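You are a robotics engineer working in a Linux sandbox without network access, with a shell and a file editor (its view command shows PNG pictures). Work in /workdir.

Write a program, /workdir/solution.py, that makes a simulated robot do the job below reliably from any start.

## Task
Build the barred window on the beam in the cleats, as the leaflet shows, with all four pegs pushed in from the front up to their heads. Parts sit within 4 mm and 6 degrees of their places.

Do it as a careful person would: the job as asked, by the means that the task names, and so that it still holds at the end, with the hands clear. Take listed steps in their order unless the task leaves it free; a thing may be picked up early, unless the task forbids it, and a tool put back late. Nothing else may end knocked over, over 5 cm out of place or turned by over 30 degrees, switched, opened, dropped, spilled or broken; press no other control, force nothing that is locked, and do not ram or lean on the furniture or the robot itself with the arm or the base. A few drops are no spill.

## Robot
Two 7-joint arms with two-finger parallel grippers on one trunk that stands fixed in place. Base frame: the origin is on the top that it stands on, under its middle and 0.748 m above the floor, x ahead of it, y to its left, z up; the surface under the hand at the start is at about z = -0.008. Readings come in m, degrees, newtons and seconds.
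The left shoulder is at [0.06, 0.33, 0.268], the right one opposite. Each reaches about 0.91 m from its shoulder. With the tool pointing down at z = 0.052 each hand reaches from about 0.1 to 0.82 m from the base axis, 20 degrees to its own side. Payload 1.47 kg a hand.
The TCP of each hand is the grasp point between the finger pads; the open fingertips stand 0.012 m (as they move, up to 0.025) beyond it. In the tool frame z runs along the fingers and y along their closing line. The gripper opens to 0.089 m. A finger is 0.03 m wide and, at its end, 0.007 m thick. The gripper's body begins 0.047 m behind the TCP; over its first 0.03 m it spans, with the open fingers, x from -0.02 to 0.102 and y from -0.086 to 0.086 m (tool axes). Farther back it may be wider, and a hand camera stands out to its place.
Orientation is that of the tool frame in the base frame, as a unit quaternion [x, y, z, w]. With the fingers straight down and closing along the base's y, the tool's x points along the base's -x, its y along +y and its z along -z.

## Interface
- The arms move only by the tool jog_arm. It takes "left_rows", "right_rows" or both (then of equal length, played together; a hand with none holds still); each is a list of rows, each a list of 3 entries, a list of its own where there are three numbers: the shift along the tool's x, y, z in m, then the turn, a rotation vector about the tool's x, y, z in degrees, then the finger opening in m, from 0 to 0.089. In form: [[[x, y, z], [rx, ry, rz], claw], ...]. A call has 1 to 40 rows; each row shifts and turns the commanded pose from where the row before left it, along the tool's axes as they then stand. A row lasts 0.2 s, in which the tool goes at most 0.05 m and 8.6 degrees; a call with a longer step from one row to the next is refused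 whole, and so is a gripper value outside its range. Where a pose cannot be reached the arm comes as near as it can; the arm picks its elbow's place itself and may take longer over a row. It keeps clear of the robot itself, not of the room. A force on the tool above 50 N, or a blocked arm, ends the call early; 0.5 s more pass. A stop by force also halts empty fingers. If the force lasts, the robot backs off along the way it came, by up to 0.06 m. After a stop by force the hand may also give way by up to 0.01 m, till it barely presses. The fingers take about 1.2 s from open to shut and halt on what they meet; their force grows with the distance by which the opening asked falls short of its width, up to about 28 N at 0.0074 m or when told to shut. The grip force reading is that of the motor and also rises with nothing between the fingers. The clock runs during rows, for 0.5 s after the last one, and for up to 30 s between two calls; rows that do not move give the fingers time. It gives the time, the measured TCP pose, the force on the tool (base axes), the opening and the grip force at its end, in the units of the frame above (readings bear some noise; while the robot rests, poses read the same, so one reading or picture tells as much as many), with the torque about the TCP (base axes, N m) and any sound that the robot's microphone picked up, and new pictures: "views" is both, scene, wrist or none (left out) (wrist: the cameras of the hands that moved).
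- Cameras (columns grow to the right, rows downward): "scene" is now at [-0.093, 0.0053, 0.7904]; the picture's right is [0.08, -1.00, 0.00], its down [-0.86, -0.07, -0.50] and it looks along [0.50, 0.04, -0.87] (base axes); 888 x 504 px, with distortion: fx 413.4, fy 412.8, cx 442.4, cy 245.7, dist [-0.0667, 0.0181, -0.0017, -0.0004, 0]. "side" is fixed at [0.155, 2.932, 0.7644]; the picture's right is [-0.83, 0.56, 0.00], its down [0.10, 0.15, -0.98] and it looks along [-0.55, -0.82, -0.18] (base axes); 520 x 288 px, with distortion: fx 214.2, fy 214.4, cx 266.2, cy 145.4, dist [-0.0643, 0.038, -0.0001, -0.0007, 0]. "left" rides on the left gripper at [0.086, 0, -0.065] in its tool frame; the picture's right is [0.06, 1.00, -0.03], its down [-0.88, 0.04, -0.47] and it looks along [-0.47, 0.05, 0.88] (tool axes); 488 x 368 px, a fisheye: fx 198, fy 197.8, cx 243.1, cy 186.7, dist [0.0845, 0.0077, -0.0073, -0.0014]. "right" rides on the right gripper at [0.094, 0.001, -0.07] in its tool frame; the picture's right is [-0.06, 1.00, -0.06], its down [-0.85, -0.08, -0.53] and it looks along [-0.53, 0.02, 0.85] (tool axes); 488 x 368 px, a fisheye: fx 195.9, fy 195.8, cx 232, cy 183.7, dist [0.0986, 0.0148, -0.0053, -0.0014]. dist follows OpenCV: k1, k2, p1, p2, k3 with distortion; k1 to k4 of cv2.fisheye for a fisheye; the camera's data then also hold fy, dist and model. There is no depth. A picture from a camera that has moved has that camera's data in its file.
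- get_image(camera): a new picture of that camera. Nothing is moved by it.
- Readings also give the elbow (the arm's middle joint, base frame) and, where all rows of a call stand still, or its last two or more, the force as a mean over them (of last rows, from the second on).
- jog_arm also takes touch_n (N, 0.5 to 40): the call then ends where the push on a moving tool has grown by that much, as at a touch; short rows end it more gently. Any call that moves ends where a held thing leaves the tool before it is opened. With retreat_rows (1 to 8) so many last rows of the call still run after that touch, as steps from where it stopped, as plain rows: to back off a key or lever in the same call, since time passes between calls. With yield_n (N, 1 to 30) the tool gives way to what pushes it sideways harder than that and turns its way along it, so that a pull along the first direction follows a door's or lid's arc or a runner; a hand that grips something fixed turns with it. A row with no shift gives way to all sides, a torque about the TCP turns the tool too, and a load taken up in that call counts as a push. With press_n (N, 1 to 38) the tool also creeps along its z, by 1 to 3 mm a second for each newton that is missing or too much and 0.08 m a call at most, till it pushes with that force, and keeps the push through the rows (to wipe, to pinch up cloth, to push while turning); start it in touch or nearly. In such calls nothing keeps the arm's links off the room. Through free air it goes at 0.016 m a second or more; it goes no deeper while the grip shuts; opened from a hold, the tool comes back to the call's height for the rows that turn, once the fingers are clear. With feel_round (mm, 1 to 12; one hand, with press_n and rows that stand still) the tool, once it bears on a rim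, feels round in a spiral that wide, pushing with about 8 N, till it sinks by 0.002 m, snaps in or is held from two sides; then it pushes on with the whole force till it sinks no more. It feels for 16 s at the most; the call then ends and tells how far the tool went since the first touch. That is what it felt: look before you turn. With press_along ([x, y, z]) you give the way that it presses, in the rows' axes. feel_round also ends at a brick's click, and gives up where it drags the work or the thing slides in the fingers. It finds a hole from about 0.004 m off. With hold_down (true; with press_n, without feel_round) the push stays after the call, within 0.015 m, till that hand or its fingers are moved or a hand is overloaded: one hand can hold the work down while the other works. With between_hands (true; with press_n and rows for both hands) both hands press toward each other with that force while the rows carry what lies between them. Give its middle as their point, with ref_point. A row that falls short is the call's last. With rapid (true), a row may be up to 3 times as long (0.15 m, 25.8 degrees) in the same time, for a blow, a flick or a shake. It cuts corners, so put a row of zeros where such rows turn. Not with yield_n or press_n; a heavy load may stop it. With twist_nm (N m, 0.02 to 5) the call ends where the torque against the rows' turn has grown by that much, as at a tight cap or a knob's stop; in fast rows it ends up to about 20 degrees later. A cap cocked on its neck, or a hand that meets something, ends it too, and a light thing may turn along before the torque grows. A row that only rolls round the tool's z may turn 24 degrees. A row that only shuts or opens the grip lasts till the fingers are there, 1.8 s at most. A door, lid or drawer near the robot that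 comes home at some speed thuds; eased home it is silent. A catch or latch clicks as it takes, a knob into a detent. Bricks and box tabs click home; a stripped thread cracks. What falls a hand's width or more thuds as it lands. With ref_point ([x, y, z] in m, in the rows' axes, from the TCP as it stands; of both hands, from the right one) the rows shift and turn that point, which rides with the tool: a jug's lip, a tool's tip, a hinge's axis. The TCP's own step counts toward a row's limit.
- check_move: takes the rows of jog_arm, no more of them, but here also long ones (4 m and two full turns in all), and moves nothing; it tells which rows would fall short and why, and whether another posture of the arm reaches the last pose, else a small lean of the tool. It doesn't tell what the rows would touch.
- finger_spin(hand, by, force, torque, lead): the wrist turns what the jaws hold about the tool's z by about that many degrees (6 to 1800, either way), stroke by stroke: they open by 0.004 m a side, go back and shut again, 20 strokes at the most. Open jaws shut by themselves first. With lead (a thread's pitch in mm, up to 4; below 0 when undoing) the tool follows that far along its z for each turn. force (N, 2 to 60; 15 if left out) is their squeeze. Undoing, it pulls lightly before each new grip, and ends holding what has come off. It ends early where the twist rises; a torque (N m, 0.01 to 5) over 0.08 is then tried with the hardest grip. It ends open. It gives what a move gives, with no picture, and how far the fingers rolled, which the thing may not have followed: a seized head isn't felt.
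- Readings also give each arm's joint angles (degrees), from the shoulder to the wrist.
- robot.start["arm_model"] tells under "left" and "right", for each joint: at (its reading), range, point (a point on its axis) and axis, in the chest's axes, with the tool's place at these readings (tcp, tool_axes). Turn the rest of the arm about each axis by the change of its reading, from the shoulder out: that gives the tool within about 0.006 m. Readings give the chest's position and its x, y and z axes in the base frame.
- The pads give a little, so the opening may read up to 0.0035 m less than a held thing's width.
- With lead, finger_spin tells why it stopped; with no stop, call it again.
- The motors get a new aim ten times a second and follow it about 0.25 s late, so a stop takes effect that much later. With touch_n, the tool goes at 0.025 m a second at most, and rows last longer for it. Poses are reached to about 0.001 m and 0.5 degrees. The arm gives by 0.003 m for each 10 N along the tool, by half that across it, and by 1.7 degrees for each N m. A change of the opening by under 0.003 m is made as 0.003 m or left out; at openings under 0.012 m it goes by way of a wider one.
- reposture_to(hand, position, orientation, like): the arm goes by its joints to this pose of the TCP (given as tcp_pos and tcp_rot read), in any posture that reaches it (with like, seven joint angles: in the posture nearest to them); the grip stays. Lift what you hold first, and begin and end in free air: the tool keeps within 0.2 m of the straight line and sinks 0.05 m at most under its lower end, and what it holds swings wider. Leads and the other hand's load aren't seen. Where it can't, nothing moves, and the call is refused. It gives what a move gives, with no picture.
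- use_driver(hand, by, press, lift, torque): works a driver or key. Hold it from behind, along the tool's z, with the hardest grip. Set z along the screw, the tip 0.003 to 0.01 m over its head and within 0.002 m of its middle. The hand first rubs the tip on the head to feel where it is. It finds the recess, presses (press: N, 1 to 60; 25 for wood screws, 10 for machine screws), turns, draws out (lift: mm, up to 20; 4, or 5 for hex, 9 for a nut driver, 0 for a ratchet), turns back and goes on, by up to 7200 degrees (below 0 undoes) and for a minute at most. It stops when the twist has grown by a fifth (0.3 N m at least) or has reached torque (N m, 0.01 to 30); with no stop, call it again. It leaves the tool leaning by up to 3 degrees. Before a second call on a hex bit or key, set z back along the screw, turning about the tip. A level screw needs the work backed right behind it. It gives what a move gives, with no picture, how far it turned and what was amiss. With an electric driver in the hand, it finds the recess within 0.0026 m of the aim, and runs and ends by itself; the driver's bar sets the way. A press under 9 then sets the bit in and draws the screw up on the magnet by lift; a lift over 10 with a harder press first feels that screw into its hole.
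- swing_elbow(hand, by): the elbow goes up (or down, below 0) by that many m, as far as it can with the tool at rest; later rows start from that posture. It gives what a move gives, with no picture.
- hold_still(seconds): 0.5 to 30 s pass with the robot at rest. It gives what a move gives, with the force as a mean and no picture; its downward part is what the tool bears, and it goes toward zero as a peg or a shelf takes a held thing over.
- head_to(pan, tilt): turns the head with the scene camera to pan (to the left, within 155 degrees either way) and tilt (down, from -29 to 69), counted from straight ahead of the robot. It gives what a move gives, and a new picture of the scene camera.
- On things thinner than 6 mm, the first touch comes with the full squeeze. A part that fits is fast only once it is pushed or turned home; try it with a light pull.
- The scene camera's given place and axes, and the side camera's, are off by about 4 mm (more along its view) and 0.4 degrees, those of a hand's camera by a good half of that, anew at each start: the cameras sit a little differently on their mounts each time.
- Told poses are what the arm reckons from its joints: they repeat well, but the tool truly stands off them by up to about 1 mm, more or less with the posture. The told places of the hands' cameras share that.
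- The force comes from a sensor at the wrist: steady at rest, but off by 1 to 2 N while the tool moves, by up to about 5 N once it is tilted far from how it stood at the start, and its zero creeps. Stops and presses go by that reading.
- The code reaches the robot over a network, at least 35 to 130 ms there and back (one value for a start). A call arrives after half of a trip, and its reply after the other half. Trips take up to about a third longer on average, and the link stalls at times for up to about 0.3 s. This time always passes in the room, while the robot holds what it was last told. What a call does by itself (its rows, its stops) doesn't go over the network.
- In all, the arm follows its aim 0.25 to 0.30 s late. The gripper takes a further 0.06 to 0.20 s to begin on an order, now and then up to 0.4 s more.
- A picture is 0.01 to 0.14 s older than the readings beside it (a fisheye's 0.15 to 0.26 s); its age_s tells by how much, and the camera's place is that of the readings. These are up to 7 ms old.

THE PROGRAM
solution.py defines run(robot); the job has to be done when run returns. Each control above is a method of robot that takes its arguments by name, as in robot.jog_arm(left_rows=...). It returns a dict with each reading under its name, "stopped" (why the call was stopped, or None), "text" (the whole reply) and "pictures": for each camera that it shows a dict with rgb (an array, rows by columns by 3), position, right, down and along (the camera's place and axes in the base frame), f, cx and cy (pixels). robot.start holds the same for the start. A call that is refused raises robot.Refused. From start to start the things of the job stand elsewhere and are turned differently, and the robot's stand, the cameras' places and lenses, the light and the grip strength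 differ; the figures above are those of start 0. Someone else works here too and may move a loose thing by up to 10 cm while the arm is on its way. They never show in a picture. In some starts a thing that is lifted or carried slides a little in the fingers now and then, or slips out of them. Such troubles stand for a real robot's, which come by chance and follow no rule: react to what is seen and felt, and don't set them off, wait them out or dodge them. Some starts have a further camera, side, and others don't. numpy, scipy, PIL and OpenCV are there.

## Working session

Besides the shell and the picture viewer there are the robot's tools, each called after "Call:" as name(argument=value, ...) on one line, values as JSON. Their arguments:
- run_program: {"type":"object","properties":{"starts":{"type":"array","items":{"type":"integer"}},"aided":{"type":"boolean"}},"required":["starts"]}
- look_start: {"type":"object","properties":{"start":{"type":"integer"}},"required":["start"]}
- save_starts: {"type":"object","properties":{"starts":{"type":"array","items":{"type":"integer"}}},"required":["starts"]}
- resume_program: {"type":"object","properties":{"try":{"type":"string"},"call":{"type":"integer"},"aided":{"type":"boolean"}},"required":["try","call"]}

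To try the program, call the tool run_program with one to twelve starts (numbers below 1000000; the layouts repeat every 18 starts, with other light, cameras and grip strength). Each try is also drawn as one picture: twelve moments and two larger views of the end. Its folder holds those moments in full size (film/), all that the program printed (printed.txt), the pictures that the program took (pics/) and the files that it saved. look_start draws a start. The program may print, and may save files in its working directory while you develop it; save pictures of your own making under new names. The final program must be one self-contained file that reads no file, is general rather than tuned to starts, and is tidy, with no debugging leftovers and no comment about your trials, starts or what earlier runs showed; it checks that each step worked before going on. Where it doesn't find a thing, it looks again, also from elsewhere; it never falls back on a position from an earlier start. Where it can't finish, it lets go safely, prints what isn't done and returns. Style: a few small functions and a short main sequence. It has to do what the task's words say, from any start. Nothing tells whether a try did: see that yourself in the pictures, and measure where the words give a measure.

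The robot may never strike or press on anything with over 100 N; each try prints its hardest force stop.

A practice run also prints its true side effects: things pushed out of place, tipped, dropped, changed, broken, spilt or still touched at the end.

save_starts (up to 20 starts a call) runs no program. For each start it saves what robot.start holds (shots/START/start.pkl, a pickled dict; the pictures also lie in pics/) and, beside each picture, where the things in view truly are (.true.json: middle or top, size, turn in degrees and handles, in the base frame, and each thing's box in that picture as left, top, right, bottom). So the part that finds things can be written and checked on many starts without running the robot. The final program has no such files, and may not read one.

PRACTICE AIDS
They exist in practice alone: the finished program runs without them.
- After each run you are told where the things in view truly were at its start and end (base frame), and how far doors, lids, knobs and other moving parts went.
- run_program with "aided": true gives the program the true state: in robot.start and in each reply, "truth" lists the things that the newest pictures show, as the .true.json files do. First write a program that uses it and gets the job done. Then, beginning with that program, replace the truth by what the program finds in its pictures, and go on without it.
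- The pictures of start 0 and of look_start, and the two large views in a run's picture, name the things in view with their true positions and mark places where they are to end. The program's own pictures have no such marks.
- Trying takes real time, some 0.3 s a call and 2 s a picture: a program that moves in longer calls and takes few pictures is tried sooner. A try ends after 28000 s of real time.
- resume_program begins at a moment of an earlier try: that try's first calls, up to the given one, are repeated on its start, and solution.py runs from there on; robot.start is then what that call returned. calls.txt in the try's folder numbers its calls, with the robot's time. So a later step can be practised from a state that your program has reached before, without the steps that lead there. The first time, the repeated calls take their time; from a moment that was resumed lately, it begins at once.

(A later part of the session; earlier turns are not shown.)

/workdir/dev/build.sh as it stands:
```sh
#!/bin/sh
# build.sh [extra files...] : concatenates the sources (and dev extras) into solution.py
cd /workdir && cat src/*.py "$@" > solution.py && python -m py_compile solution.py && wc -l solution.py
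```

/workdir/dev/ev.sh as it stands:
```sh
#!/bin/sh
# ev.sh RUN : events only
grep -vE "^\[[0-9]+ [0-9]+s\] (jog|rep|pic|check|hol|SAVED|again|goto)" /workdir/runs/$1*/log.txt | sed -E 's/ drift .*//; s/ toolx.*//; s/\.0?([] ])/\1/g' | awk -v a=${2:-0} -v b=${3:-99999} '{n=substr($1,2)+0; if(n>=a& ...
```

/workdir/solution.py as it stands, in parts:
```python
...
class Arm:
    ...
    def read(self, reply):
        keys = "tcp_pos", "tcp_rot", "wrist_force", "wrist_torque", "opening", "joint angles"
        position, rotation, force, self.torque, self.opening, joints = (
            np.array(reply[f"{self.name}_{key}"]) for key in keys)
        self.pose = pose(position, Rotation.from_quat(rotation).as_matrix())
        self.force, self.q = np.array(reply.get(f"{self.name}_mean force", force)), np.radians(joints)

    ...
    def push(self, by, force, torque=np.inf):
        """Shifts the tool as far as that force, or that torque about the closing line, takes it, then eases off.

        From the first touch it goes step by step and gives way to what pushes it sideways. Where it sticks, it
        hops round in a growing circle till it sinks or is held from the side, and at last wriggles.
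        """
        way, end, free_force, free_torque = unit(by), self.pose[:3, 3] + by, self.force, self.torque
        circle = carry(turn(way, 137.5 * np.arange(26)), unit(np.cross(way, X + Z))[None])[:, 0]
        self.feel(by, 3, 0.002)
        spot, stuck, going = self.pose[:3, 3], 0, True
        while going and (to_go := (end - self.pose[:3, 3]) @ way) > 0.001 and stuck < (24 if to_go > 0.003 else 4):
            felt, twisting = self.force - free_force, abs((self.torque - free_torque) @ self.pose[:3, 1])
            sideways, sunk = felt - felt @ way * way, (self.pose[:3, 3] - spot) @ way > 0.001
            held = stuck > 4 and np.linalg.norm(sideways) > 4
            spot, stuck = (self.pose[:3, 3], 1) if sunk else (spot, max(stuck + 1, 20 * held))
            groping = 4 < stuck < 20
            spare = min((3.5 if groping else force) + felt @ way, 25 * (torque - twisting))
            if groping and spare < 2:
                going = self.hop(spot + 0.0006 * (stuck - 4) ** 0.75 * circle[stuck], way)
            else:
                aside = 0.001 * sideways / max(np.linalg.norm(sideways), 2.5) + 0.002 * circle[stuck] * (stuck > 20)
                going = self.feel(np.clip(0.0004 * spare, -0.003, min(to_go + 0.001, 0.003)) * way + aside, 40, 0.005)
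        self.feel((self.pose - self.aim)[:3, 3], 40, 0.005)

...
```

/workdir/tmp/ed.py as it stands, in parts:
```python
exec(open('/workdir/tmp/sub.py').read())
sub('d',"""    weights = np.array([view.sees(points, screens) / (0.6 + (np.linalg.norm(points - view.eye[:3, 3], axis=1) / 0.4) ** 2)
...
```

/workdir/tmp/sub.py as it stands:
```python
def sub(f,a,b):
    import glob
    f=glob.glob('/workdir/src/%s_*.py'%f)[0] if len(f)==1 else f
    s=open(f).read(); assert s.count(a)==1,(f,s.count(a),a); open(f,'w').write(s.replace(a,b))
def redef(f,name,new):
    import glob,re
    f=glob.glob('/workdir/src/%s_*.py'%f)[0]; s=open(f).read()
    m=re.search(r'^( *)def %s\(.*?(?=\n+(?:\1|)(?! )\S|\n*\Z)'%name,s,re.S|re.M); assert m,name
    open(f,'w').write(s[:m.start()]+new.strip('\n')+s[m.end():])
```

```bash
cd /workdir && cat src/k_main.py dev/hook.py dev/resume.sh dev/final.sh; cat src/g_survey.py
```

```text
# ---------------------------------------------------------------- the job

Step = namedtuple("Step", "kind x z entry leeway reach")  # reach: how far off the part's mates stand
STEPS = [*(Step("post", side * POST_X, 0.115, 0.03, 0, 0) for side in SIDES),
         *(Step("bar", x, 0.115, 0.021, 0, 0) for x in BAR_X[::-1]),
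         *(Step("collar", x, 0.062, 0.171, 0.138, 0.02) for x in BAR_X[[0, -1]]),
         Step("strap", 0, 0.087, 0.127, 0.088, 0.13),
         *(Step("collar", x, 0.112, 0.121, 0.088, 0.02) for x in BAR_X[[0, -1]]),
         Step("strap", 0, 0.137, 0.077, 0.038, 0.13),
         Step("top beam", 0, 0.21, 0.03, 0, 0.2),
         *(Step("peg", side * POST_X, z, 0.048, 0.033, z) for z, side in product((0.024, 0.206), SIDES))]


def place_of(site, step):
    """Pegs come from the front, all else from above."""
    y, out, kinds = (-0.033, -site.beam.pose[:3, 1], ["top beam"]) if step.kind == "peg" else (0, Z, ["bar", "post"])
    mates = [part for part in site.built
             if part.kind in kinds and np.linalg.norm((part.centre - site.point(step.x, 0))[:2]) < step.reach]
    part, entry = Part(step.kind, site.at(step.x, y, step.z), site.beam.scale), step.entry * site.beam.scale
    mouth = part.centre + (entry + ((carry(part.pose, part.corners) - part.centre) @ out).min()) * out
    to_foot, to_mast = min(np.linalg.norm(mouth - arm.stem[0, :3]) for arm in site.arms), np.linalg.norm(mouth)
    hover, veer = {"peg": 0.009, "bar": 0.042}.get(part.kind, 0.032), (12 * (to_foot < 0.23), 7 * (to_mast < 0.29))
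    return Place(part.pose, out, entry, step.leeway * part.scale, mates, hover, mouth, veer)


def follow_board(site, views):
    """Sees whether a push has slid the board, and if so, notes where all that is on it has gone."""
    def trial(back):
        beam = site.beam.moved(site.at(0, back, 0))
        free = [(beam, *level(beam, (6, 6, 0), (0, 0, 2)))]
        return fit(free, views, site.parts(site.beam), (9, *FAR))[0] - back, beam

    support, beam = best(map(trial, (0, 0.007, 0.014)))
    slid = beam.pose @ inverse(site.beam.pose)
    log("BOARD", round(support, 2), ((inverse(site.beam.pose) @ beam.pose)[:2, 3] * 1000).round(1), round(apart(slid, UPRIGHT)[1], 2))
    if support > 0.45 and np.abs(carry(beam.pose - site.beam.pose, beam.corners)).max() > 0.0025:
        for part in site.parts() + site.lost:
            part.pose = slid @ part.pose


def seen_out(site, part, place, views):
    """How far the views show a part to stand out of its seat; None where they don't show it on its way in."""
    def trial(out):
        guess = part.moved(pose(out * place.out) @ place.seat)
        return fit_beside(site, guess, level(guess, 2, 1.5), (), views, evidence)[0], guess.pose

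    evidence = in_sight(part.moved(place.seat), views, site.parts())
    support, seen = best(map(trial, [0] if part.kind == "bar" else np.arange(0, place.entry, 0.004)))
    log("SEEN", part.kind, round(support, 2), views and ((inverse(place.seat) @ seen)[:3, 3] * 1000).round(1), views and np.degrees(rotvec(inverse(place.seat) @ seen)).round(1)); dump(views, [part.moved(seen), site.beam], "c")
    out, aside = out_and_aside(seen, place)
    if support < (0.45 if part.kind == "peg" else 0.52) or aside > 0.005:
        return None
    part.pose = seen
    return out


def inspect(site, part, step):
    """Looks with both hands, if need be twice, how far a part stands out of its seat; None if it isn't there."""
    for slant in (0.6, RANDOM.uniform(-0.8, 0.1)):
        views, place = [], place_of(site, step)
        site.keep_out = swept(place.seat @ part.solids, (place.leeway + SLACK) * place.out)
        for arm, side in zip(site.arms, SIDES):
            views += look_at(site, arm, place.seat[:3, 3], 0.15 + 0.5 * part.corners.max(),
                             (-slant * side, 1, -0.7), (-slant * side, -1, -0.7))
        if not views:
            raise NoWay(f"the {part.kind} can't be looked at")
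        if part.kind == "peg":
            follow_board(site, views)
        if (out := seen_out(site, part, place_of(site, step), views)) is not None:
            site.keep_out = NO_BOXES
            return out
    return None


def bring_home(site, part, step):
    """Looks whether a part that was let go is in its place, and pushes it in. Tells whether it is home."""
    out, aside = out_and_aside(part.pose, place_of(site, step))
    if aside > 0.04 or (part.kind == "peg" and out > step.entry * part.scale):
        return False
    for force in (15, 20, 26, None):
        out, place = inspect(site, part, step), place_of(site, step)
        if out is None:
            return False
        if out < 0.0025 or part.kind == "bar":  # a bar that stands upright in its hole has dropped home
            site.lost.remove(part)
            site.built.append(part.moved(place.seat))
            return True
        if force:
            press_home(site, part, place, force)
    raise Trouble(f"a {part.kind} won't go home")


def plan_clearing(site, part, doubt):
    """A plan to move a part that is in the way to where it can be fetched in its turn, or None."""
    step = next(step for step in STEPS[::-1] if step.kind == part.kind)
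    return plan_stopover(site, part, place_of(site, step), doubt, set())


def carry_out(site, plan):
    logplan(site, plan)
    take(site, plan)
    (put_in if plan.place.entry else set_down)(site, plan.arm, plan.place)


def free_up(site, parts, doubt):
    """Takes away what hems in one of these parts, or drags that one out. They then have to be looked for again."""
    neighbours = [other for other, part in product(site.loose, parts)
                  if other not in parts and clearance(other.boxes()[None], part.boxes())[0] < 0.015]
    plan = cheapest((plan_clearing(site, other, doubt) for other in neighbours), np.inf)
    if plan:
        carry_out(site, plan)
    elif parts:
        with suppress(NoWay):
            drag_out(site, RANDOM.choice(parts))
    for part in parts:
        site.lose(part, doubted=not plan)


def build_in(site, step, doubt):
    """One move toward having a part in its place. Tells whether it is in."""
    kind = step.kind
    for part in [part for part in site.lost[::-1] if part.kind == kind]:
        if bring_home(site, part, step):
            return True
        look_for(site, part)
    place, hopeless = place_of(site, step), set()
    parts = sorted((part for part in site.loose if part.kind == kind),
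                   key=lambda part: np.linalg.norm(part.centre - place.seat[:3, 3]))
    plan = cheapest((plan_move(site, part, part.pose, place, doubt, hopeless) for part in parts), 2 + doubt)
    if not plan or plan.cost > 4 + 2 * doubt:
        stopover = cheapest((plan_stopover(site, part, place, doubt, hopeless) for part in parts), np.inf)
        plan = cheapest([plan, stopover], 0)
    if not plan:
        free_up(site, parts, doubt)
        raise Trouble(f"no {kind} can be gripped")
    carry_out(site, plan)
    return False


def clear_top_beam(site, doubt):
    """One move toward having the top beam where the bars won't hem it in. Tells whether it is there."""
    for part in [part for part in site.lost if part.kind == "top beam"]:
        look_for(site, part)
    for part in site.loose:
        if part.kind == "top beam" and clearance(part.cores()[None], site.frame @ WORK_SPACE)[0] < 0:
            plan = plan_clearing(site, part, doubt)
            if not plan:
                raise Trouble("there is no room for the top beam")
            carry_out(site, plan)
            return False
    return True


def empty_hands(site):
    """Sets down what a hand still holds, and notes what it has lost."""
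    site.keep_out = NO_BOXES
    for arm in site.arms:
        if arm.load:
            arm.grip(0)
            if arm.opening > 0.004:
                put_aside(site, arm)
                continue
            arm.load.pose = arm.pose @ arm.hold
            site.lose(arm.load)
            arm.load = None


def persist(site, move, *arguments):
    """Repeats a move till it tells that it is done, choosing more freely after each trouble."""
    troubles = 0
    for arm in site.arms:
        arm.refused = NO_POSTURES
    for _ in range(20):
        try:
            empty_hands(site)
            if move(site, *arguments, min(0.3 * troubles, 1.5)):
                return
        except Trouble:
            troubles += 1
            log("TROUBLE", sys.exc_info()[1])
    raise Trouble("a step kept failing")


def withdraw(site):
    """Sets down what the hands still hold and takes them clear of the work."""
    for _ in range(4):
        with suppress(Trouble):
            empty_hands(site)
            for arm in site.arms:
                make_room(site, arm)
            return
    print("Not done: the hands could not be taken clear.")


def run(robot):
    site = Site(robot)
    try:
        survey(site)
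        for step in STEPS:
            if step.kind == "bar":
                persist(site, clear_top_beam)
            persist(site, build_in, step)
    except Trouble as trouble:
        print(f"Not done ({trouble}):", ", ".join(step.kind for step in STEPS[len(site.built):]))
    if site.beam:
        withdraw(site)


# ================= dev hook (not part of the final program)
import pickle, time, traceback, sys
np.set_printoptions(precision=4, suppress=True, linewidth=200)
_LOG = open("log.txt", "w", buffering=1)
_S = {"n": 0, "t": 0.0, "site": None, "truth": {}}
def log(*a): print(" ".join(" ".join(map(str, ("[%d %.0fs]" % (_S["n"], _S["t"]), *a))).split()).replace("[ ", "[").replace(" ]", "]"), file=_LOG)
class _Spy:
    def __init__(s, r): s.r = r; s.start = r.start; s.Refused = r.Refused
    def __getattr__(s, name):
        f = getattr(s.r, name)
        def call(**k):
            try: d = f(**k)
            except s.r.Refused as e:
                log("  rep REFUSED", str(e)[:160]); raise
            _S["n"] += 1; _S["t"] = d.get("time_s", _S["t"]); _S["last"] = d
            if _S["t"] - _S.setdefault("tp", _S["t"]) > globals().get("LIMIT", 700): raise RuntimeError("no progress")
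            for p in d.get("pictures", {}).values(): p["n"] = _S["n"]
            if d.get("truth"): _S["truth"][_S["n"]] = d["truth"]
            h = "left" if "left_rows" in k or "left" in (k.get("hand"), k.get("camera")) else "right"
            known = ('left_', 'right_', 'time_s', 'chest', 'head pan', 'left joints allow', 'right joints allow', 'truth', 'stops so far')
            extra = [l[:260] for l in d["text"].split("\n") if not l.startswith(known)]
            opts = {a: (np.round(b, 3).tolist() if isinstance(b, (list, float)) else b) for a, b in k.items() if not a.endswith("rows") and a not in ("hand", "camera", "position", "orientation", "like")}
            if name == "check_move":
                if "fall short" in " ".join(d) or _S["n"] < 5: log("  check", h, extra)
            elif name == "get_image": log("  pic", h)
            else:
                T = pose(d[h + "_tcp_pos"], Rotation.from_quat(d[h + "_tcp_rot"]).as_matrix())
                site = _S["site"]
                W = site.beam.pose if site and site.beam else np.eye(4)
                T = inverse(W) @ T; G = inverse(W) @ _S.get("goal", W)
                extra = [e for e in extra if not e.startswith("stopped in row")]
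                log("  " + name[:3], h, len(k.get(h + "_rows", [])), opts or "", "p", (T[:3, 3] * 1000).round(1), "t%.0f" % lean(-T[:3, 2]), "e", ((T - G)[:3, 3] * 1000).round(1), np.degrees(rotvec(T @ inverse(G))).round(1), "F", (np.array(d[h + "_wrist_force"]) @ W[:3, :3]).round(1),
                    "M", (np.array(d[h + "_wrist_torque"]) @ W[:3, :3]).round(2), "w %.1f" % (1000 * d[h + "_opening"]), "q", np.round(d[h + "_joint angles"]).astype(int), (d["stopped"] or "").replace("the force on the tool changed by as much as was asked; the commanded pose now lies on the row's line, as far along as the tool got", "TOUCH"), extra or "")
            return d
        return call
def _vdump(v): return dict(picture=v.picture, arm=v.arm.name, hands=v.hands, err=v.arm.camera_error)
_Site_init = Site.__init__
def _init(self, robot): _Site_init(self, robot); _S["site"] = self
Site.__init__ = _init
RESUME = globals().get("RESUME")
def _pd(ps): return [(p.kind, p.pose.tolist(), float(p.scale)) for p in ps]
def save(site):
    _S["tp"] = _S["t"]
    st = dict(leaflet=site.leaflet.tolist(), beam=_pd([site.beam]), loose=_pd(site.loose), built=_pd(site.built), err=[a.camera_error.tolist() for a in site.arms], mount=[a.mount.tolist() for a in site.arms],
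              model=_S.setdefault("model", site.arms[0].robot.start.get("arm_model")))
    pickle.dump(st, open("state_%04d.pkl" % _S["n"], "wb")); log("SAVED", len(site.built))
def restore(site):
    if not RESUME: return False
    mk = lambda l: [Part(k, np.array(p), s) for k, p, s in l]
    site.beam, site.loose, site.built, site.keep_out = mk(RESUME["beam"])[0], mk(RESUME["loose"]), mk(RESUME["built"]), NO_BOXES
    site.leaflet = np.array(RESUME["leaflet"])
    for a, e, m in zip(site.arms, RESUME["err"], RESUME["mount"]): a.camera_error, a.mount = np.array(e), np.array(m)
    return True
def logplan(site, p):
    W = inverse(site.beam.pose)
    log("PLAN", p.part.kind, p.arm.name, "cost %.1f" % p.cost, "from", (W @ p.part.pose)[:3, 3].round(3), "to", (W @ p.place.seat)[:3, 3].round(3), "tilts %.0f %.0f" % (lean(-(p.part.pose @ p.take)[:3, 2]), lean(-(p.place.seat @ p.give)[:3, 2])),
        "toolx", (W @ p.place.seat @ p.give)[:3, 0].round(1), np.degrees(p.q_take).round(), np.degrees(p.q_give).round())
def dump(views, parts, tag="v"):
    vs = [dict(_vdump(v), picture=dict(v.picture, rgb=cv2.imencode(".png", v.picture["rgb"])[1])) for v in views]
    site = _S["site"]
    pickle.dump(dict(views=vs, parts=_pd(parts), all=_pd(site.parts()), tools={a.name: (a.pose, a.hold if a.load else None) for a in site.arms}), open("%s_%04d.pkl" % (tag, _S["n"]), "wb"))
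def note(site, views, parts, arm, load, trials, supports, drift):
    D = inverse(arm.pose) @ load.pose @ inverse(arm.hold)
    log("sight", load.kind, np.round(trials, 2), np.round(supports[1:], 2), "dhold", (D[:3, 3] * 1000).round(1), np.degrees(rotvec(D)).round(1), "drift", (drift @ site.beam.pose[:3, :3] * 1000).round(1))
    dump(views, parts)
def _wrap(name):
    f = getattr(Arm, name)
    def g(self, *a, **k):
        _S["goal"] = a[-1] if name == "move" else self.chain.forward(a[0][None])[0][0]
        return f(self, *a, **k)
    setattr(Arm, name, g)
_wrap("move"); _wrap("reposture")
_survey, _persist = survey, persist
def survey(site):
    if not restore(site): _survey(site); save(site)
def persist(site, move, *a):
    if (STEPS.index(a[0]) < len(site.built)) if a else len(site.built) > 7: return
    _persist(site, move, *a); save(site)
_run = run
def run(robot):
    t0 = time.time(); c0 = time.process_time()
    spy = _Spy(robot)
    if RESUME:
        _S["n"] = RESUME["n"]
        spy.start = dict(spy.hold_still(seconds=0.5), arm_model=RESUME["model"], pictures={n: spy.get_image(camera=n)["pictures"][n] for n in ("left", "right")})
    try: _run(spy)
    except Exception: log(traceback.format_exc()); print(traceback.format_exc()[-200:])
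    print("built", len(_S["site"].built), "calls %d robot %.0fs real %.0fs cpu %.0fs" % (_S["n"], _S["t"], time.time() - t0, time.process_time() - c0))
    if _S["truth"]: pickle.dump(_S["truth"], open("truth.pkl", "wb"))
#!/bin/sh
# resume.sh RUN CALL [extra files] : builds solution.py with the state saved at that call
cd /workdir; R=$1; N=$2; shift; shift
python -c "
import pickle,glob,json,pprint
d=pickle.load(open(glob.glob('runs/$R*/state_%04d.pkl'%$N)[0],'rb')); d['n']=$N
print('\nRESUME =',pprint.pformat(json.loads(json.dumps(d,default=lambda a:a.tolist())),width=200,compact=True))" > tmp/state.py && dev/build.sh "$@" tmp/state.py dev/hook.py && (cd tmp; python ../solution.py)
#!/bin/sh
# the finished program, without the development calls, into $1
cat /workdir/src/*.py | grep -vE '^ *(log|note|dump|logplan)\(' > ${1:-/workdir/solution.py}


# ---------------------------------------------------------------- finding the parts

KIT = {  # how many there are, and the part of the bench where they are looked for first
    "top beam": (1, (-0.03, 0.03), (0.07, 0.12)), "post": (2, (0.2, 0.65), (-0.2, 0.3)),
    "strap": (2, (-0.22, 0.22), (0.13, 0.2)), "bar": (6, (-0.45, -0.25), (-0.12, 0.12)),
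    "collar": (4, (0, 0.55), (-0.33, 0.08)), "peg": (4, (-0.16, 0.16), (-0.13, -0.04))}
RACKS = {"bar": grid((-0.316, -0.386), (-0.065, 0, 0.065), [0.1]), "post": grid((0.32, 0.389), [0.083], [0.106])}
OVERVIEW = [((0.42, 0.1), (0.1, 0.3, -1)), ((-0.3, 0.03), (-0.4, 0.2, -1)), ((0.05, 0.08), (0.4, 0.2, -1)),
            ((0.12, -0.2), (0.2, -0.5, -1)), ((-0.3, 0), (0.5, -0.1, -1)), ((0.45, -0.15), (-0.2, -0.4, -1)),
            ((0.22, -0.17), (-0.1, -0.4, -1)), ((0.35, 0.05), (0.6, 0, -1)), ((0.3, 0.08), (-0.6, 0, -1))]
SURE, LIKELY = 0.55, 0.38


def level(part, mm, degrees):
    """A part's freedom to move along and about the base frame's axes."""
    return pose(part.centre), spread(mm, degrees)


def find_beam(site):
    views = [site.view(arm) for arm in site.arms]
    for y in (0.15, -0.15, 0.35, -0.35, 0, None):
        score, beam = best(map(spot_beam, views))
        if score > 0.45 and fit([(beam, *level(beam, 8, (0, 0, 2)))], views, (), (5, 4, 3, 2, 1.5), True)[0] > 0.55:
            site.beam = beam
            return
        if y is not None:
            views += look_at(site, site.nearer((0, y)), np.array([0.33, y, 0]), 0.4, (0.2, 0, -1))
    raise Trouble("the bottom beam was not found")


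def overview(site):
    """Views of the whole bench."""
    return [view for spot, sight in OVERVIEW
            for view in look_at(site, site.arms[spot[0] > 0.15], site.point(*spot), 0.36, sight)]


def close_ups(site):
    """Views of the beam from four sides with each hand."""
    views = []
    for arm, side in zip(site.arms, SIDES):
        make_room(site, arm)
        for x, sight in ((0.05, (0, 0.6, -1)), (0, (0.7, 0, -1)), (-0.05, (0, -0.6, -1)), (0, (-0.7, 0, -1))):
            views += look_at(site, arm, site.point(x * side, -0.03, 0.03), 0.17, sight)
    return views


def calibrate(site, views):
    fit([(site.beam, *level(site.beam, 8, (0, 0, 2)))], views, site.loose, FAR, calibrate=True)


def find_leaflet(site, views):
    """Finds where along the back of the board the white leaflet stands."""
    xs = np.arange(-0.4, 0.401, 0.01)
    points = carry(site.frame @ shift(y=0.262) @ turn(X, -28), grid(xs, [0], np.arange(0.02, 0.2, 0.01)))
    white, count = 0, 1
    for view in views:
        seen, grey = view.sees(points, NO_BOXES), view.picture["rgb"].min(2)
        u, v = np.rint(view.project(points)[0].T * seen).astype(int)
        white += (seen * grey[v, u] / np.percentile(grey, 98)).reshape(len(xs), -1).sum(1)
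        count += seen.reshape(len(xs), -1).sum(1)
    site.leaflet = leaflet(xs[np.convolve(white / count, np.ones(45), "same").argmax()], 0.24)


def doubted(site, part):
    """How often a part of this kind was believed to be there and could not be taken."""
    return sum(clearance(part.boxes()[None], old.boxes())[0] < 0 for old in site.doubted if old.kind == part.kind)


def locate(site, kind, region, views, fallen=False):
    """Searches a region (a flat box) in the views for one more part of a kind; gives a score and the best guess."""
    def trial(guess):
        score = confirm(guess, views, site.parts(), level(guess, 4, 5), evidence=1.2 * len(part.edges))
        perch = carry(guess.pose, part.corners)[:, 2].min() - site.beam.centre[2]
        score *= 0.85 ** min(doubted(site, guess), 2)
        free = clearance(guess.cores()[None], np.vstack([solids, shift(z=0.02) @ MAST]))[0] > -0.003
        return (score - np.clip(3 * (perch - 0.015), 0, 0.1)) * free, guess

    part, found = Part(kind, None, site.beam.scale), []
    solids = np.vstack([site.solids(), MAST] + [arm.column for arm in site.arms])
    for _ in range(3):
        area = region
        for _ in range(2):
            spots = carry(area, RANDOM.uniform(-1, 1, (18000, 3)) * RANDOM.choice([1, 1, 1, 1, 0.2], (18000, 1)))
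            score, guess = best(map(trial, search(part, resting_poses(part, spots, solids, fallen), views, solids)))
            area = pose(guess.centre, 0.03 * np.eye(3)) if guess else region
            found.append((score, guess))
        if best(found)[0] > SURE + 0.15 * fallen:
            break
    log("locate", kind, round(best(found)[0], 2), best(found)[1] and (inverse(site.beam.pose) @ best(found)[1].pose)[:3, 2:].T.ravel().round(3))
    return best(found)


def in_racks(site, kind, views):
    """The parts of a kind, other than the known ones, that the views show in their rack."""
    parts = [Part(kind, site.at(*hole), site.beam.scale) for hole in RACKS.get(kind, ())]
    return [part for part in parts if min(np.linalg.norm(part.centre - other.centre) for other in site.parts()) > 0.02
            and confirm(part, views, site.parts(), level(part, (3, 3, 1), 1.5)) > 0.28]


def missing(site, kind):
    return KIT[kind][0] - sum(part.kind == kind for part in site.parts())


def locate_all(site, kinds, views):
    for kind in kinds:
        while missing(site, kind):
            score, part = locate(site, kind, site.frame @ box(*KIT[kind][1:], (0, 0)), views)
            if score < LIKELY:
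                break
            site.loose.append(part)


def survey(site):
    """Finds the beam and the loose parts, and calibrates the hand cameras on the beam."""
    find_beam(site)
    views = overview(site)
    calibrate(site, views)
    find_leaflet(site, views)
    for kind in RACKS:
        site.loose += in_racks(site, kind, views)
    locate_all(site, ("top beam", "post"), views)
    site.keep_out = UNSURVEYED if missing(site, "post") or missing(site, "bar") else shift(z=-0.17) @ UNSURVEYED
    views += close_ups(site)
    calibrate(site, views)
    for part in site.loose:
        part.scale = site.beam.scale
        confirm(part, views, site.parts(part), level(part, 3, 2))
    locate_all(site, KIT, views)
    site.keep_out = NO_BOXES
    site.lost = [Part(kind, site.at(*np.mean(KIT[kind][1:], 1), 0), site.beam.scale)
                 for kind in KIT for _ in range(missing(site, kind))]


def look_round(site, spot, distance):
    """Views of a spot from three sides."""
    sights = turn(Z, RANDOM.uniform(0, 120) + np.arange(0, 360, 120))[:, :3, :3] @ (0.6, 0, -1)
    make_room(site, site.nearer(spot))
    return sum((look_at(site, site.nearer(spot), spot, distance, sight) for sight in sights), [])


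def look_for(site, lost):
    """Looks for a part that has moved or fallen: first round where it was, then all over the bench."""
    near, anywhere = pose(lost.centre, 0.17 * np.eye(3)), site.frame @ box((-0.7, 0.7), (-0.4, 0.35), (0, 0))
    site.keep_out = np.vstack([site.keep_out, shift(z=-0.16) @ UNSURVEYED] + [lost.boxes()] * (lost in site.doubted))
    views, found = look_round(site, lost.centre * (1, 1, 0), 0.2 + 1.5 * min(lost.corners.max(), 0.12)), []
    for attempt, region in enumerate((near, near, anywhere, anywhere)):
        if attempt == 2:
            views += overview(site)
        found += [(1, part) for part in in_racks(site, lost.kind, views) if doubted(site, part) < 2]
        score, part = locate(site, lost.kind, region, views, fallen=True)
        if score > 0.22 and best(found)[0] < 1:
            views += look_round(site, part.centre, 0.13 + 0.5 * part.corners.max())
            found.append(locate(site, lost.kind, pose(part.centre, 0.04 * np.eye(3)), views, fallen=True))
        if best(found)[0] > SURE - 0.1 * (lost.kind == "peg"):
            break
    site.keep_out, (score, part) = NO_BOXES, best(found)
    dump(views, [part] if part else [], "l")
    if score > 0.8 * LIKELY:
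        site.lost.remove(lost)
        site.loose.append(part)
        while clearance(part.cores()[None], site.frame @ site.leaflet)[0] < 0:
            site.leaflet = shift(y=0.003) @ site.leaflet @ np.diag([0.99, 1, 1, 1])
```

```bash
cd /workdir && cat tmp/lim.py; dev/resume.sh 036_start112 1094 && tail -3 solution.py | cut -c1-150
```

```text
LIMIT=500
2105 solution.py
    except Exception: log(traceback.format_exc()); print(traceback.format_exc()[-200:])
    print("built", len(_S["site"].built), "calls %d robot %.0fs real %.0fs cpu %.0fs" % (_S["n"], _S["t"], time.time() - t0, time.process_time() - c0)
    if _S["truth"]: pickle.dump(_S["truth"], open("truth.pkl", "wb"))
```

```bash
cd /workdir && ls runs | tail -8 && grep -c RESUME solution.py && python -c "import ast;ast.parse(open('solution.py').read())" && ls /tmp/bash_jobs.*/ | wc -l
```

```text
036_start112
036_start115
036_start116
036_start117
037_start109
038_start109
039_start109
040_start116
9
1
```

Call:
resume_program(try="036_start112", call=1094, aided=true)

```text
start 112: the program ran to its end; ended at 2106 s after 472 calls; force stops 0; side effects: none; picture: runs/041_start112/film.png
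truly, at the start (base frame, m): teak window post middle [0.369, -0.144, 0.1], turned 141.0 degrees; teak window post middle [0.403, -0.265, 0.019], turned 101.0 degrees; grey window bar middle [0.304, 0.475, 0.096], turned -36.0 degrees; grey window bar middle [0.364, 0.467, 0.096], turned 44.0 degrees; grey window bar middle [0.424, 0.458, 0.096], turned 57.0 degrees; grey window bar middle [0.294, 0.41, 0.096], turned 47.0 degrees; grey window bar middle [0.355, 0.402, 0.096], turned 176.0 degrees; grey window bar middle [0.415, 0.393, 0.096], turned 103.0 degrees; black bar collar middle [0.236, -0.091, 0.023], turned 63.0 degrees; black bar collar middle [0.2, 0.004, 0.023], turned -71.0 degrees; black tie strap middle [0.487, 0.236, 0.018], turned -94.0 degrees; black bar collar middle [0.169, -0.229, 0.023], turned -145.0 degrees; black bar collar middle [0.047, -0.208, 0.014], turned 71.0 degrees; black tie strap middle [0.446, -0.054, 0.018], turned 88.0 degrees; teak top beam middle [0.4, 0.109, 0.021], turned 80.0 degrees; bamboo peg middle [0.255, 0.212, 0.01], turned -87.0 degrees
truly, at the end (base frame, m): teak window post middle [0.34, 0.262, 0.11], turned -98.0 degrees; teak window post middle [0.296, -0.044, 0.11], turned 82.0 degrees; grey window bar middle [0.332, 0.208, 0.109], turned -144.0 degrees; grey window bar middle [0.321, 0.129, 0.109], turned -24.0 degrees; grey window bar middle [0.326, 0.168, 0.109], turned 38.0 degrees; grey window bar middle [0.315, 0.089, 0.109], turned 44.0 degrees; grey window bar middle [0.303, 0.009, 0.109], turned 119.0 degrees; grey window bar middle [0.309, 0.049, 0.109], turned 99.0 degrees; black bar collar middle [0.304, 0.009, 0.107], turned -5.0 degrees; black bar collar middle [0.333, 0.208, 0.06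], turned -34.0 degrees; black tie strap middle [0.319, 0.108, 0.13], turned -98.0 degrees; black bar collar middle [0.304, 0.009, 0.06], turned -88.0 degrees; black bar collar middle [0.333, 0.208, 0.107], turned 11.0 degrees; black tie strap middle [0.319, 0.109, 0.084], turned 82.0 degrees; teak top beam middle [0.318, 0.109, 0.199], turned 82.0 degrees; bamboo peg middle [0.331, 0.263, 0.025], turned -98.0 degrees
built 19 calls 1566 robot 2106s real 1076s cpu 49s
```

```bash
cd /workdir; grep -c leant runs/041_*/log.txt; cat dev/tr.sh; dev/tr.sh 041_start112 | grep -v locate | head -40; grep -E "SAVED|SEEN|out |PUSH|BOARD" runs/041_start112/log.txt | cut -c1-150
```

```text
0
#!/bin/sh
# tr.sh RUN : only what is out of the ordinary
/workdir/dev/ev.sh $1 ${2:-0} ${3:-99999} | awk '
/PLAN/ {plan=$0; started=1; next}
!started {next}
/ take / {s=($4=="top")?$6:$5; if (s>0.4 || ($4=="peg" && s>0.25)) next}
/ sight / {s=($4=="top")?$6:$5; l=$0; sub(/.*dhold/,"",l); gsub(/[][-]/," ",l); n=split(l,a," "); m=0; for(i=1;i<=n;i++) if(a[i]+0>m) m=a[i]+0; if (s>0.55 && m<4) next}
/\] out / {if ($4-$8<2.5) next}
/\] length / {if ($4<2.5 && $4>-2.5) next}
/BOARD/ {l=$0; sub(/.*BOARD/,"",l); gsub(/[][-]/," ",l); split(l,a," "); if (a[1]>0.5 && a[3]<3) next}
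/SEEN/ {s=($4=="top")?$6:$5; l=$0; sub(/.*SEEN[^[]*/,"",l); gsub(/[][-]/," ",l); n=split(l,a," "); m=0; for(i=1;i<=3;i++) if(a[i]+0>m) m=a[i]+0; if (s>0.55 && m<2.5) next}
/Traceback/ {next}
{if (plan!="") {sub(/ cost [0-9.]*/,"",plan); print plan}; plan=""; sub(/ \[\] dhold/,""); if (/PUSH/) sub(/ \[\[.*/,""); print}' | sed -E 's/^\[([0-9]+) [0-9]+s\]/\1/' | uniq -c -f1 | sed -E 's/^ *1 //; s/^ *([0-9]+) ([0-9]+ )/\1x \2/; s/([[ -])0\./\1./g'
1097 PLAN peg left from [.08 -.092 .006] to [.154 -.031 .022] tilts 14 12
1151 BOARD .71 [.6 3] .24
1151 SEEN peg .72 [.5 -28.6 1.1] [-.1 .4 0]
1151 PUSH right 1.2
1291 PLAN peg left from [.036 -.077 .007] to [-.154 -.031 .193] tilts 5 0
1372 SEEN peg .71 [.9 -18.3 -1.3] [2.6 .5 .8]
1372 PUSH right .9
1444 NOWAY left [59 -87 -19 158 -32 86 -153] [.013 .03]
1444 NOWAY left [110 -100 -23 136 -46 125 -153] [.013 .03]
1444 NOWAY left [40 -28 2 136 -20 80 115] [.013 .018]
1454 PLAN peg right from [-.052 -.087 .006] to [.154 -.031 .193] tilts 13 12
1511 SEEN peg .65 [-.1 -19.6 -1.4] [1.1 -1.2 -.4]
1511 PUSH left .9
1554 NOWAY right [122 -32 2 164 -55 92 138] [.03 .03]
1558 BOARD .47 [.2 6.5] 1.35
[1143 1611s] out 26.4 of 45 goal 27 15
[1151 1620s] BOARD 0.71 [0.6 3.] 0.24
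[1151 1620s] SEEN peg 0.72 [0.5 -28.6 1.1] [-0.1 0.4 0.]
[1151 1620s] PUSH right 1.2 [[-0.88 -0. -0.48] [0.41 0.5 -0.76]]
[1291 1780s] BOARD 0.75 [0.1 1.] 0.21
[1291 1780s] SEEN peg 0.78 [-0.1 -0.2 -0.4] [0.9 -1.7 0.8]
[1291 1780s] SAVED 17
[1362 1862s] out 6.7 of 45 goal 6 15
[1372 1875s] BOARD 0.66 [-2. -0.1] 0.07
[1372 1875s] SEEN peg 0.71 [0.9 -18.3 -1.3] [2.6 0.5 0.8]
[1372 1875s] PUSH right 0.9 [[0.69 0. -0.73] [-0.51 0.71 -0.49]]
[1454 1976s] BOARD 0.68 [-0.4 1.8] 0.03
[1454 1976s] SEEN peg 0.77 [0. 0.8 -0.1] [-0.1 -0.1 0.5]
[1454 1976s] SAVED 18
[1500 2029s] out 6.7 of 45 goal 7 15
[1511 2043s] BOARD 0.66 [-0.1 1.2] 0.15
[1511 2043s] SEEN peg 0.65 [-0.1 -19.6 -1.4] [1.1 -1.2 -0.4]
[1511 2043s] PUSH left 0.9 [[-0.88 -0. -0.48] [0.34 0.71 -0.62]]
[1558 2095s] BOARD 0.47 [0.2 6.5] 1.35
[1558 2095s] SEEN peg 0.71 [0.1 0.2 1.2] [1.2 -0.2 0.6]
[1558 2095s] SAVED 19
```

View /workdir/runs/041_start112/film.png

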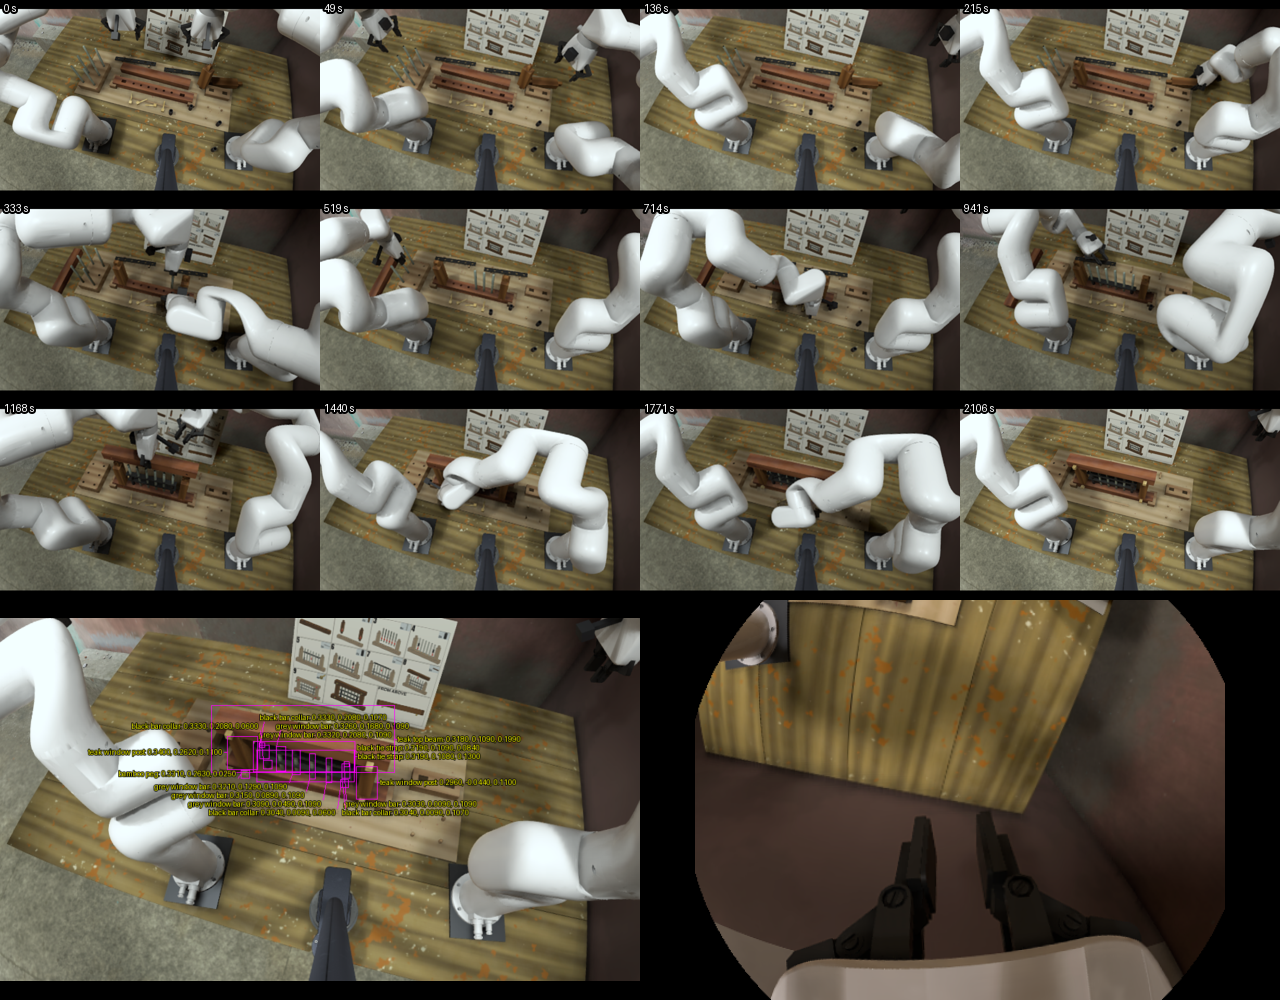

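```bash
cd /workdir && cat dev/m.sh; dev/m.sh 041_start112 1160 1290 | cut -c1-75 | awk 'NR%2==0' | head -70; echo; dev/m.sh 041_start112 1515 1552 | cut -c1-75
```

```text
#!/bin/sh
# m.sh RUN FROM TO : position, force, torque
awk -v a=$2 -v b=$3 '{n=substr($1,2)+0; if(n>=a&&n<=b&&$3=="jog") print}' /workdir/runs/$1*/log.txt | sed -E "s/^\[([0-9]+) [0-9]+s\] jog (.)[a-z]* ([0-9]+).* p (\[[^]]*\]).* F (\[[^]]*\]) M (\[[^]]*\]) w ([0-9.]*).*/\1\2 \4 F\5 M\6/; s/([[ -])0\./\1./g"
1163r [146.5 -86.1 36.4] F[1.6 .5 .5] M[-.09 .26 .08]
1165r [146.8 -85.8 36.9] F[1.5 -9.7 1.1] M[-.12 .25 .06]
1167r [146. -84.1 37.6] F[.7 -12.4 .5] M[-.13 .26 .07]
1169r [145.9 -83.8 37.6] F[2.2 -14.2 .4] M[-.16 .27 .04]
1171r [146.9 -83.8 37.6] F[1. -1.5 -.1] M[-.09 .26 .11]
1173r [145.6 -83.7 38.7] F[2.6 -2.4 .6] M[-.07 .26 .07]
1175r [144.9 -83.5 36.7] F[1.3 -2. -.5] M[-.11 .27 .1]
1177r [147.2 -83.2 39.9] F[2.3 -6.3 .7] M[-.12 .26 .09]
1179r [146.7 -82.5 40.7] F[1.8 -15.2 .3] M[-.19 .27 .11]
1181r [148.9 -81.3 40.9] F[1.6 .5 .4] M[-.07 .25 .1]
1183r [148.1 -80.2 41.2] F[2.6 -8.7 -.3] M[-.2 .25 .04]
1185r [148.6 -78.2 41.3] F[1.9 -11.7 .5] M[-.25 .26 .06]
1187r [149. -77.4 41.8] F[2. -13.7 .1] M[-.29 .26 .05]
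1189r [149. -75.9 41.6] F[2. -13.2 .1] M[-.28 .26 .06]
1191r [149.4 -75.4 41.7] F[.9 -14.2 -.2] M[-.3 .28 .08]
1193r [149.5 -75.1 41.7] F[1.3 -14.3 -2.2] M[-.36 .28 .06]
1195r [150.1 -75.3 42.4] F[1.1 -2.9 -.7] M[-.15 .28 .11]
1197r [148.9 -75.1 43.] F[1.9 -3. .3] M[-.15 .27 .09]
1199r [148.4 -75.4 40.4] F[3.1 -3.3 .6] M[-.13 .24 .07]
1201r [150.6 -75.9 39.8] F[2.8 -3.6 1.5] M[-.12 .27 .07]
1203r [152.7 -75.4 43.2] F[2.1 -2.2 .9] M[-.15 .26 .07]
1205r [149. -75.3 45.8] F[2.3 -2.6 .9] M[-.14 .27 .08]
1207r [146.2 -75.3 41.6] F[1.9 -2.4 -.3] M[-.15 .27 .06]
1209r [149.6 -75.8 38.1] F[1.2 -3.4 1.7] M[-.13 .28 .08]
1211r [150.5 -74. 40.2] F[.7 -10.8 1.5] M[-.24 .28 .09]
1213r [150.6 -72.2 41.3] F[1.3 -11.1 .7] M[-.23 .31 .12]
1215r [150.4 -71.7 41.6] F[.4 -14.8 -.1] M[-.32 .3 .09]
1217r [150.5 -71.4 41.6] F[1.5 -14.6 .3] M[-.31 .28 .06]
1219r [151.6 -71.8 42.8] F[1.8 -2.4 .8] M[-.15 .25 .09]
1221r [150.3 -71.7 43.1] F[2.1 -2.4 1.8] M[-.15 .26 .07]
1223r [149.3 -71.7 40.8] F[2.1 -2.8 -.1] M[-.17 .27 .07]
1225r [152.2 -71.8 40.1] F[1.9 -3.2 .9] M[-.15 .27 .09]
1227r [154.7 -71.9 42.9] F[1.5 -2.6 -.3] M[-.19 .27 .1]
1229r [150.2 -71.7 46.] F[2. -2.2 1.3] M[-.15 .25 .06]
1231r [147.8 -71.9 41.2] F[2.7 -1.9 -.7] M[-.16 .25 .04]
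1233r [151.5 -74.1 38.1] F[2.9 -7.6 1.9] M[-.15 .27 .08]
1235r [152. -72.7 39.9] F[.2 -12.1 1.] M[-.19 .26 .12]
1237r [152.4 -68.1 41.1] F[1.4 -8.2 -.6] M[-.23 .28 .09]
1239r [152.2 -66.6 41.2] F[2.1 -13.4 -.4] M[-.33 .25 .05]
1241r [152.3 -66.2 41.3] F[.7 -14.2 -1.5] M[-.37 .28 .08]
1243r [153. -63.2 41.2] F[1.4 -12.3 -.5] M[-.34 .26 .06]
1245r [152.8 -61.3 41.1] F[2.1 -13.4 -.4] M[-.35 .25 .04]
1247r [153. -61.1 41.1] F[.9 -14.1 -1.4] M[-.39 .29 .08]
1249r [153.1 -58.7 40.5] F[1.6 -12. -.7] M[-.34 .26 .05]
1251r [152.8 -56.9 40.4] F[.5 -12.1 -1.2] M[-.34 .28 .1]
1253r [153.4 -54.4 40.5] F[1.3 -11. .6] M[-.3 .28 .08]
1255r [153.3 -53. 40.1] F[.7 -12. .4] M[-.32 .28 .08]
1257r [153.3 -52.9 40.1] F[1.6 -14.7 1.2] M[-.35 .27 .05]
1259r [153.3 -52.8 40.1] F[.7 -14.5 -1.4] M[-.37 .28 .07]
1261r [153.7 -53.7 40.5] F[2. -3.4 .8] M[-.18 .26 .06]
1263r [156.3 -53.6 40.8] F[1.8 -2.7 .4] M[-.19 .26 .07]
1265r [154.8 -53.6 43.3] F[2.5 -3.6 1.6] M[-.15 .22 .05]
1267r [150.9 -53.5 43.] F[1.4 -3.6 1.1] M[-.16 .25 .07]
1269r [151.8 -53.8 38.8] F[2.7 -4.1 2.7] M[-.11 .27 .08]
1271r [157.7 -53.4 39.5] F[1.9 -3.1 .6] M[-.17 .27 .09]
1273r [156.7 -53.6 45.4] F[2. -2. .9] M[-.14 .27 .08]
1275r [154.1 -53.5 38.7] F[3.2 -8.4 3.1] M[-.15 .22 .05]
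1277r [154.3 -52.9 39.1] F[3.1 -14.5 4.8] M[-.25 .25 .05]
1279r [154. -52.6 39.7] F[1.5 -14.6 3.6] M[-.29 .25 .06]
1281r [148.1 -94.9 37.5] F[1.7 1. .6] M[-.12 .28 .07]
1286l [-19.1 -88.6 227.5] F[-. 1.6 2.1] M[-.11 .15 -.15]
1290r [172.6 -72.7 121.4] F[1.6 .6 .3] M[-.1 .24 .13]

1516r [392.1 345.6 365.5] F[1.1 .3 1.] M[-. .21 -.]
1517l [110.1 48.4 266.2] F[.9 -.4 2.6] M[.24 .17 -.07]
1519l [109.9 48.5 327.3] F[.9 -.3 2.] M[.18 .15 -.08]
1522l [149. -88.8 202.2] F[-4.1 2.5 2.6] M[-.5 -.25 -.56]
1523l [149.8 -73.5 203.] F[-3.6 1.8 2.4] M[-.55 -.21 -.55]
1524l [149.8 -71.7 203.5] F[-4.6 -.8 4.5] M[-.52 -.22 -.55]
1525l [149.8 -68.1 204.6] F[-4.5 -1.2 4.5] M[-.49 -.23 -.54]
1526l [149.5 -66.6 205.] F[-3.3 -2.7 4.1] M[-.56 -.23 -.56]
1527l [149.8 -65.3 205.7] F[-5.5 -6. 4.5] M[-.55 -.25 -.56]
1528l [149.9 -64.3 206.1] F[-5.6 -9.2 5.5] M[-.6 -.22 -.54]
1529l [149.1 -62.6 206.7] F[-4.5 -7.6 4.8] M[-.6 -.22 -.56]
1530l [148.8 -60. 207.6] F[-4.6 -7.7 3.9] M[-.64 -.24 -.58]
1531l [148.4 -58.7 208.1] F[-3.3 -8. 2.9] M[-.64 -.24 -.59]
1532l [149. -57.1 208.] F[-3.8 -7.7 3.2] M[-.65 -.25 -.61]
1533l [149. -55.1 208.6] F[-4.1 -8.1 2.4] M[-.64 -.27 -.61]
1534l [148.6 -53.4 207.9] F[-2.6 -7.4 2.1] M[-.68 -.23 -.61]
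1535l [149.1 -51.7 208.3] F[-4.4 -8.5 2.9] M[-.66 -.27 -.62]
1536l [149. -50.4 208.2] F[-4.3 -8.2 2.8] M[-.62 -.26 -.59]
1537l [149.1 -48.4 208.2] F[-4.2 -8.2 2.8] M[-.63 -.26 -.58]
1538l [148.9 -47.5 207.8] F[-3.1 -8.4 2.7] M[-.62 -.25 -.6]
1539l [148.7 -45.7 208.] F[-4.1 -8.8 2.8] M[-.65 -.25 -.6]
1540l [148.8 -45.3 208.1] F[-3.7 -10.6 1.8] M[-.67 -.23 -.57]
1541l [148.8 -43.8 207.9] F[-4. -10. 2.7] M[-.66 -.25 -.58]
1542l [148.8 -43.8 207.9] F[-4.1 -9.9 2.8] M[-.66 -.26 -.6]
1543l [148.9 -42.9 207.6] F[-4.4 -11.3 3.1] M[-.66 -.24 -.59]
1544l [148.7 -42.7 207.8] F[-2.3 -11.7 1.3] M[-.68 -.27 -.62]
1545l [148.7 -42.5 207.7] F[-4.2 -12.7 3.4] M[-.65 -.23 -.56]
1546l [148.8 -42.4 207.8] F[-4. -12.8 2.1] M[-.69 -.21 -.55]
1547l [148.9 -42.4 207.8] F[-4.1 -12.5 2.1] M[-.68 -.23 -.57]
1548l [149. -42.5 207.8] F[-5. -11.5 3.2] M[-.63 -.24 -.55]
1549l [148.9 -44.5 207.5] F[-4.5 -3.4 3.] M[-.6 -.23 -.57]
1550l [149.1 -89.3 202.4] F[-3.7 2.5 3.1] M[-.55 -.18 -.52]
1552l [141.2 -75.3 272.4] F[-3.6 2.5 2.1] M[-.46 -.28 -.44]
```

```bash
cd /workdir && python - <<'E'
exec(open('/workdir/tmp/sub.py').read())
sub('e','held = stuck > 4 and np.linalg.norm(sideways) > 4','held = stuck > 4 and (np.linalg.norm(sideways) > 4 or not self.load)')
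sub('e','''Where it sticks, it
        hops round in a growing circle till it sinks or is held from the side, and at last wriggles.''','''A load that sticks
        hops round in a growing circle till it sinks or is held from the side. At last the tool wriggles.''')
E
dev/build.sh dev/hook.py; rm -rf tmp/src_042; cp -r src tmp/src_042; grep -c RESUME solution.py
```

```text
1999 solution.py
8
```

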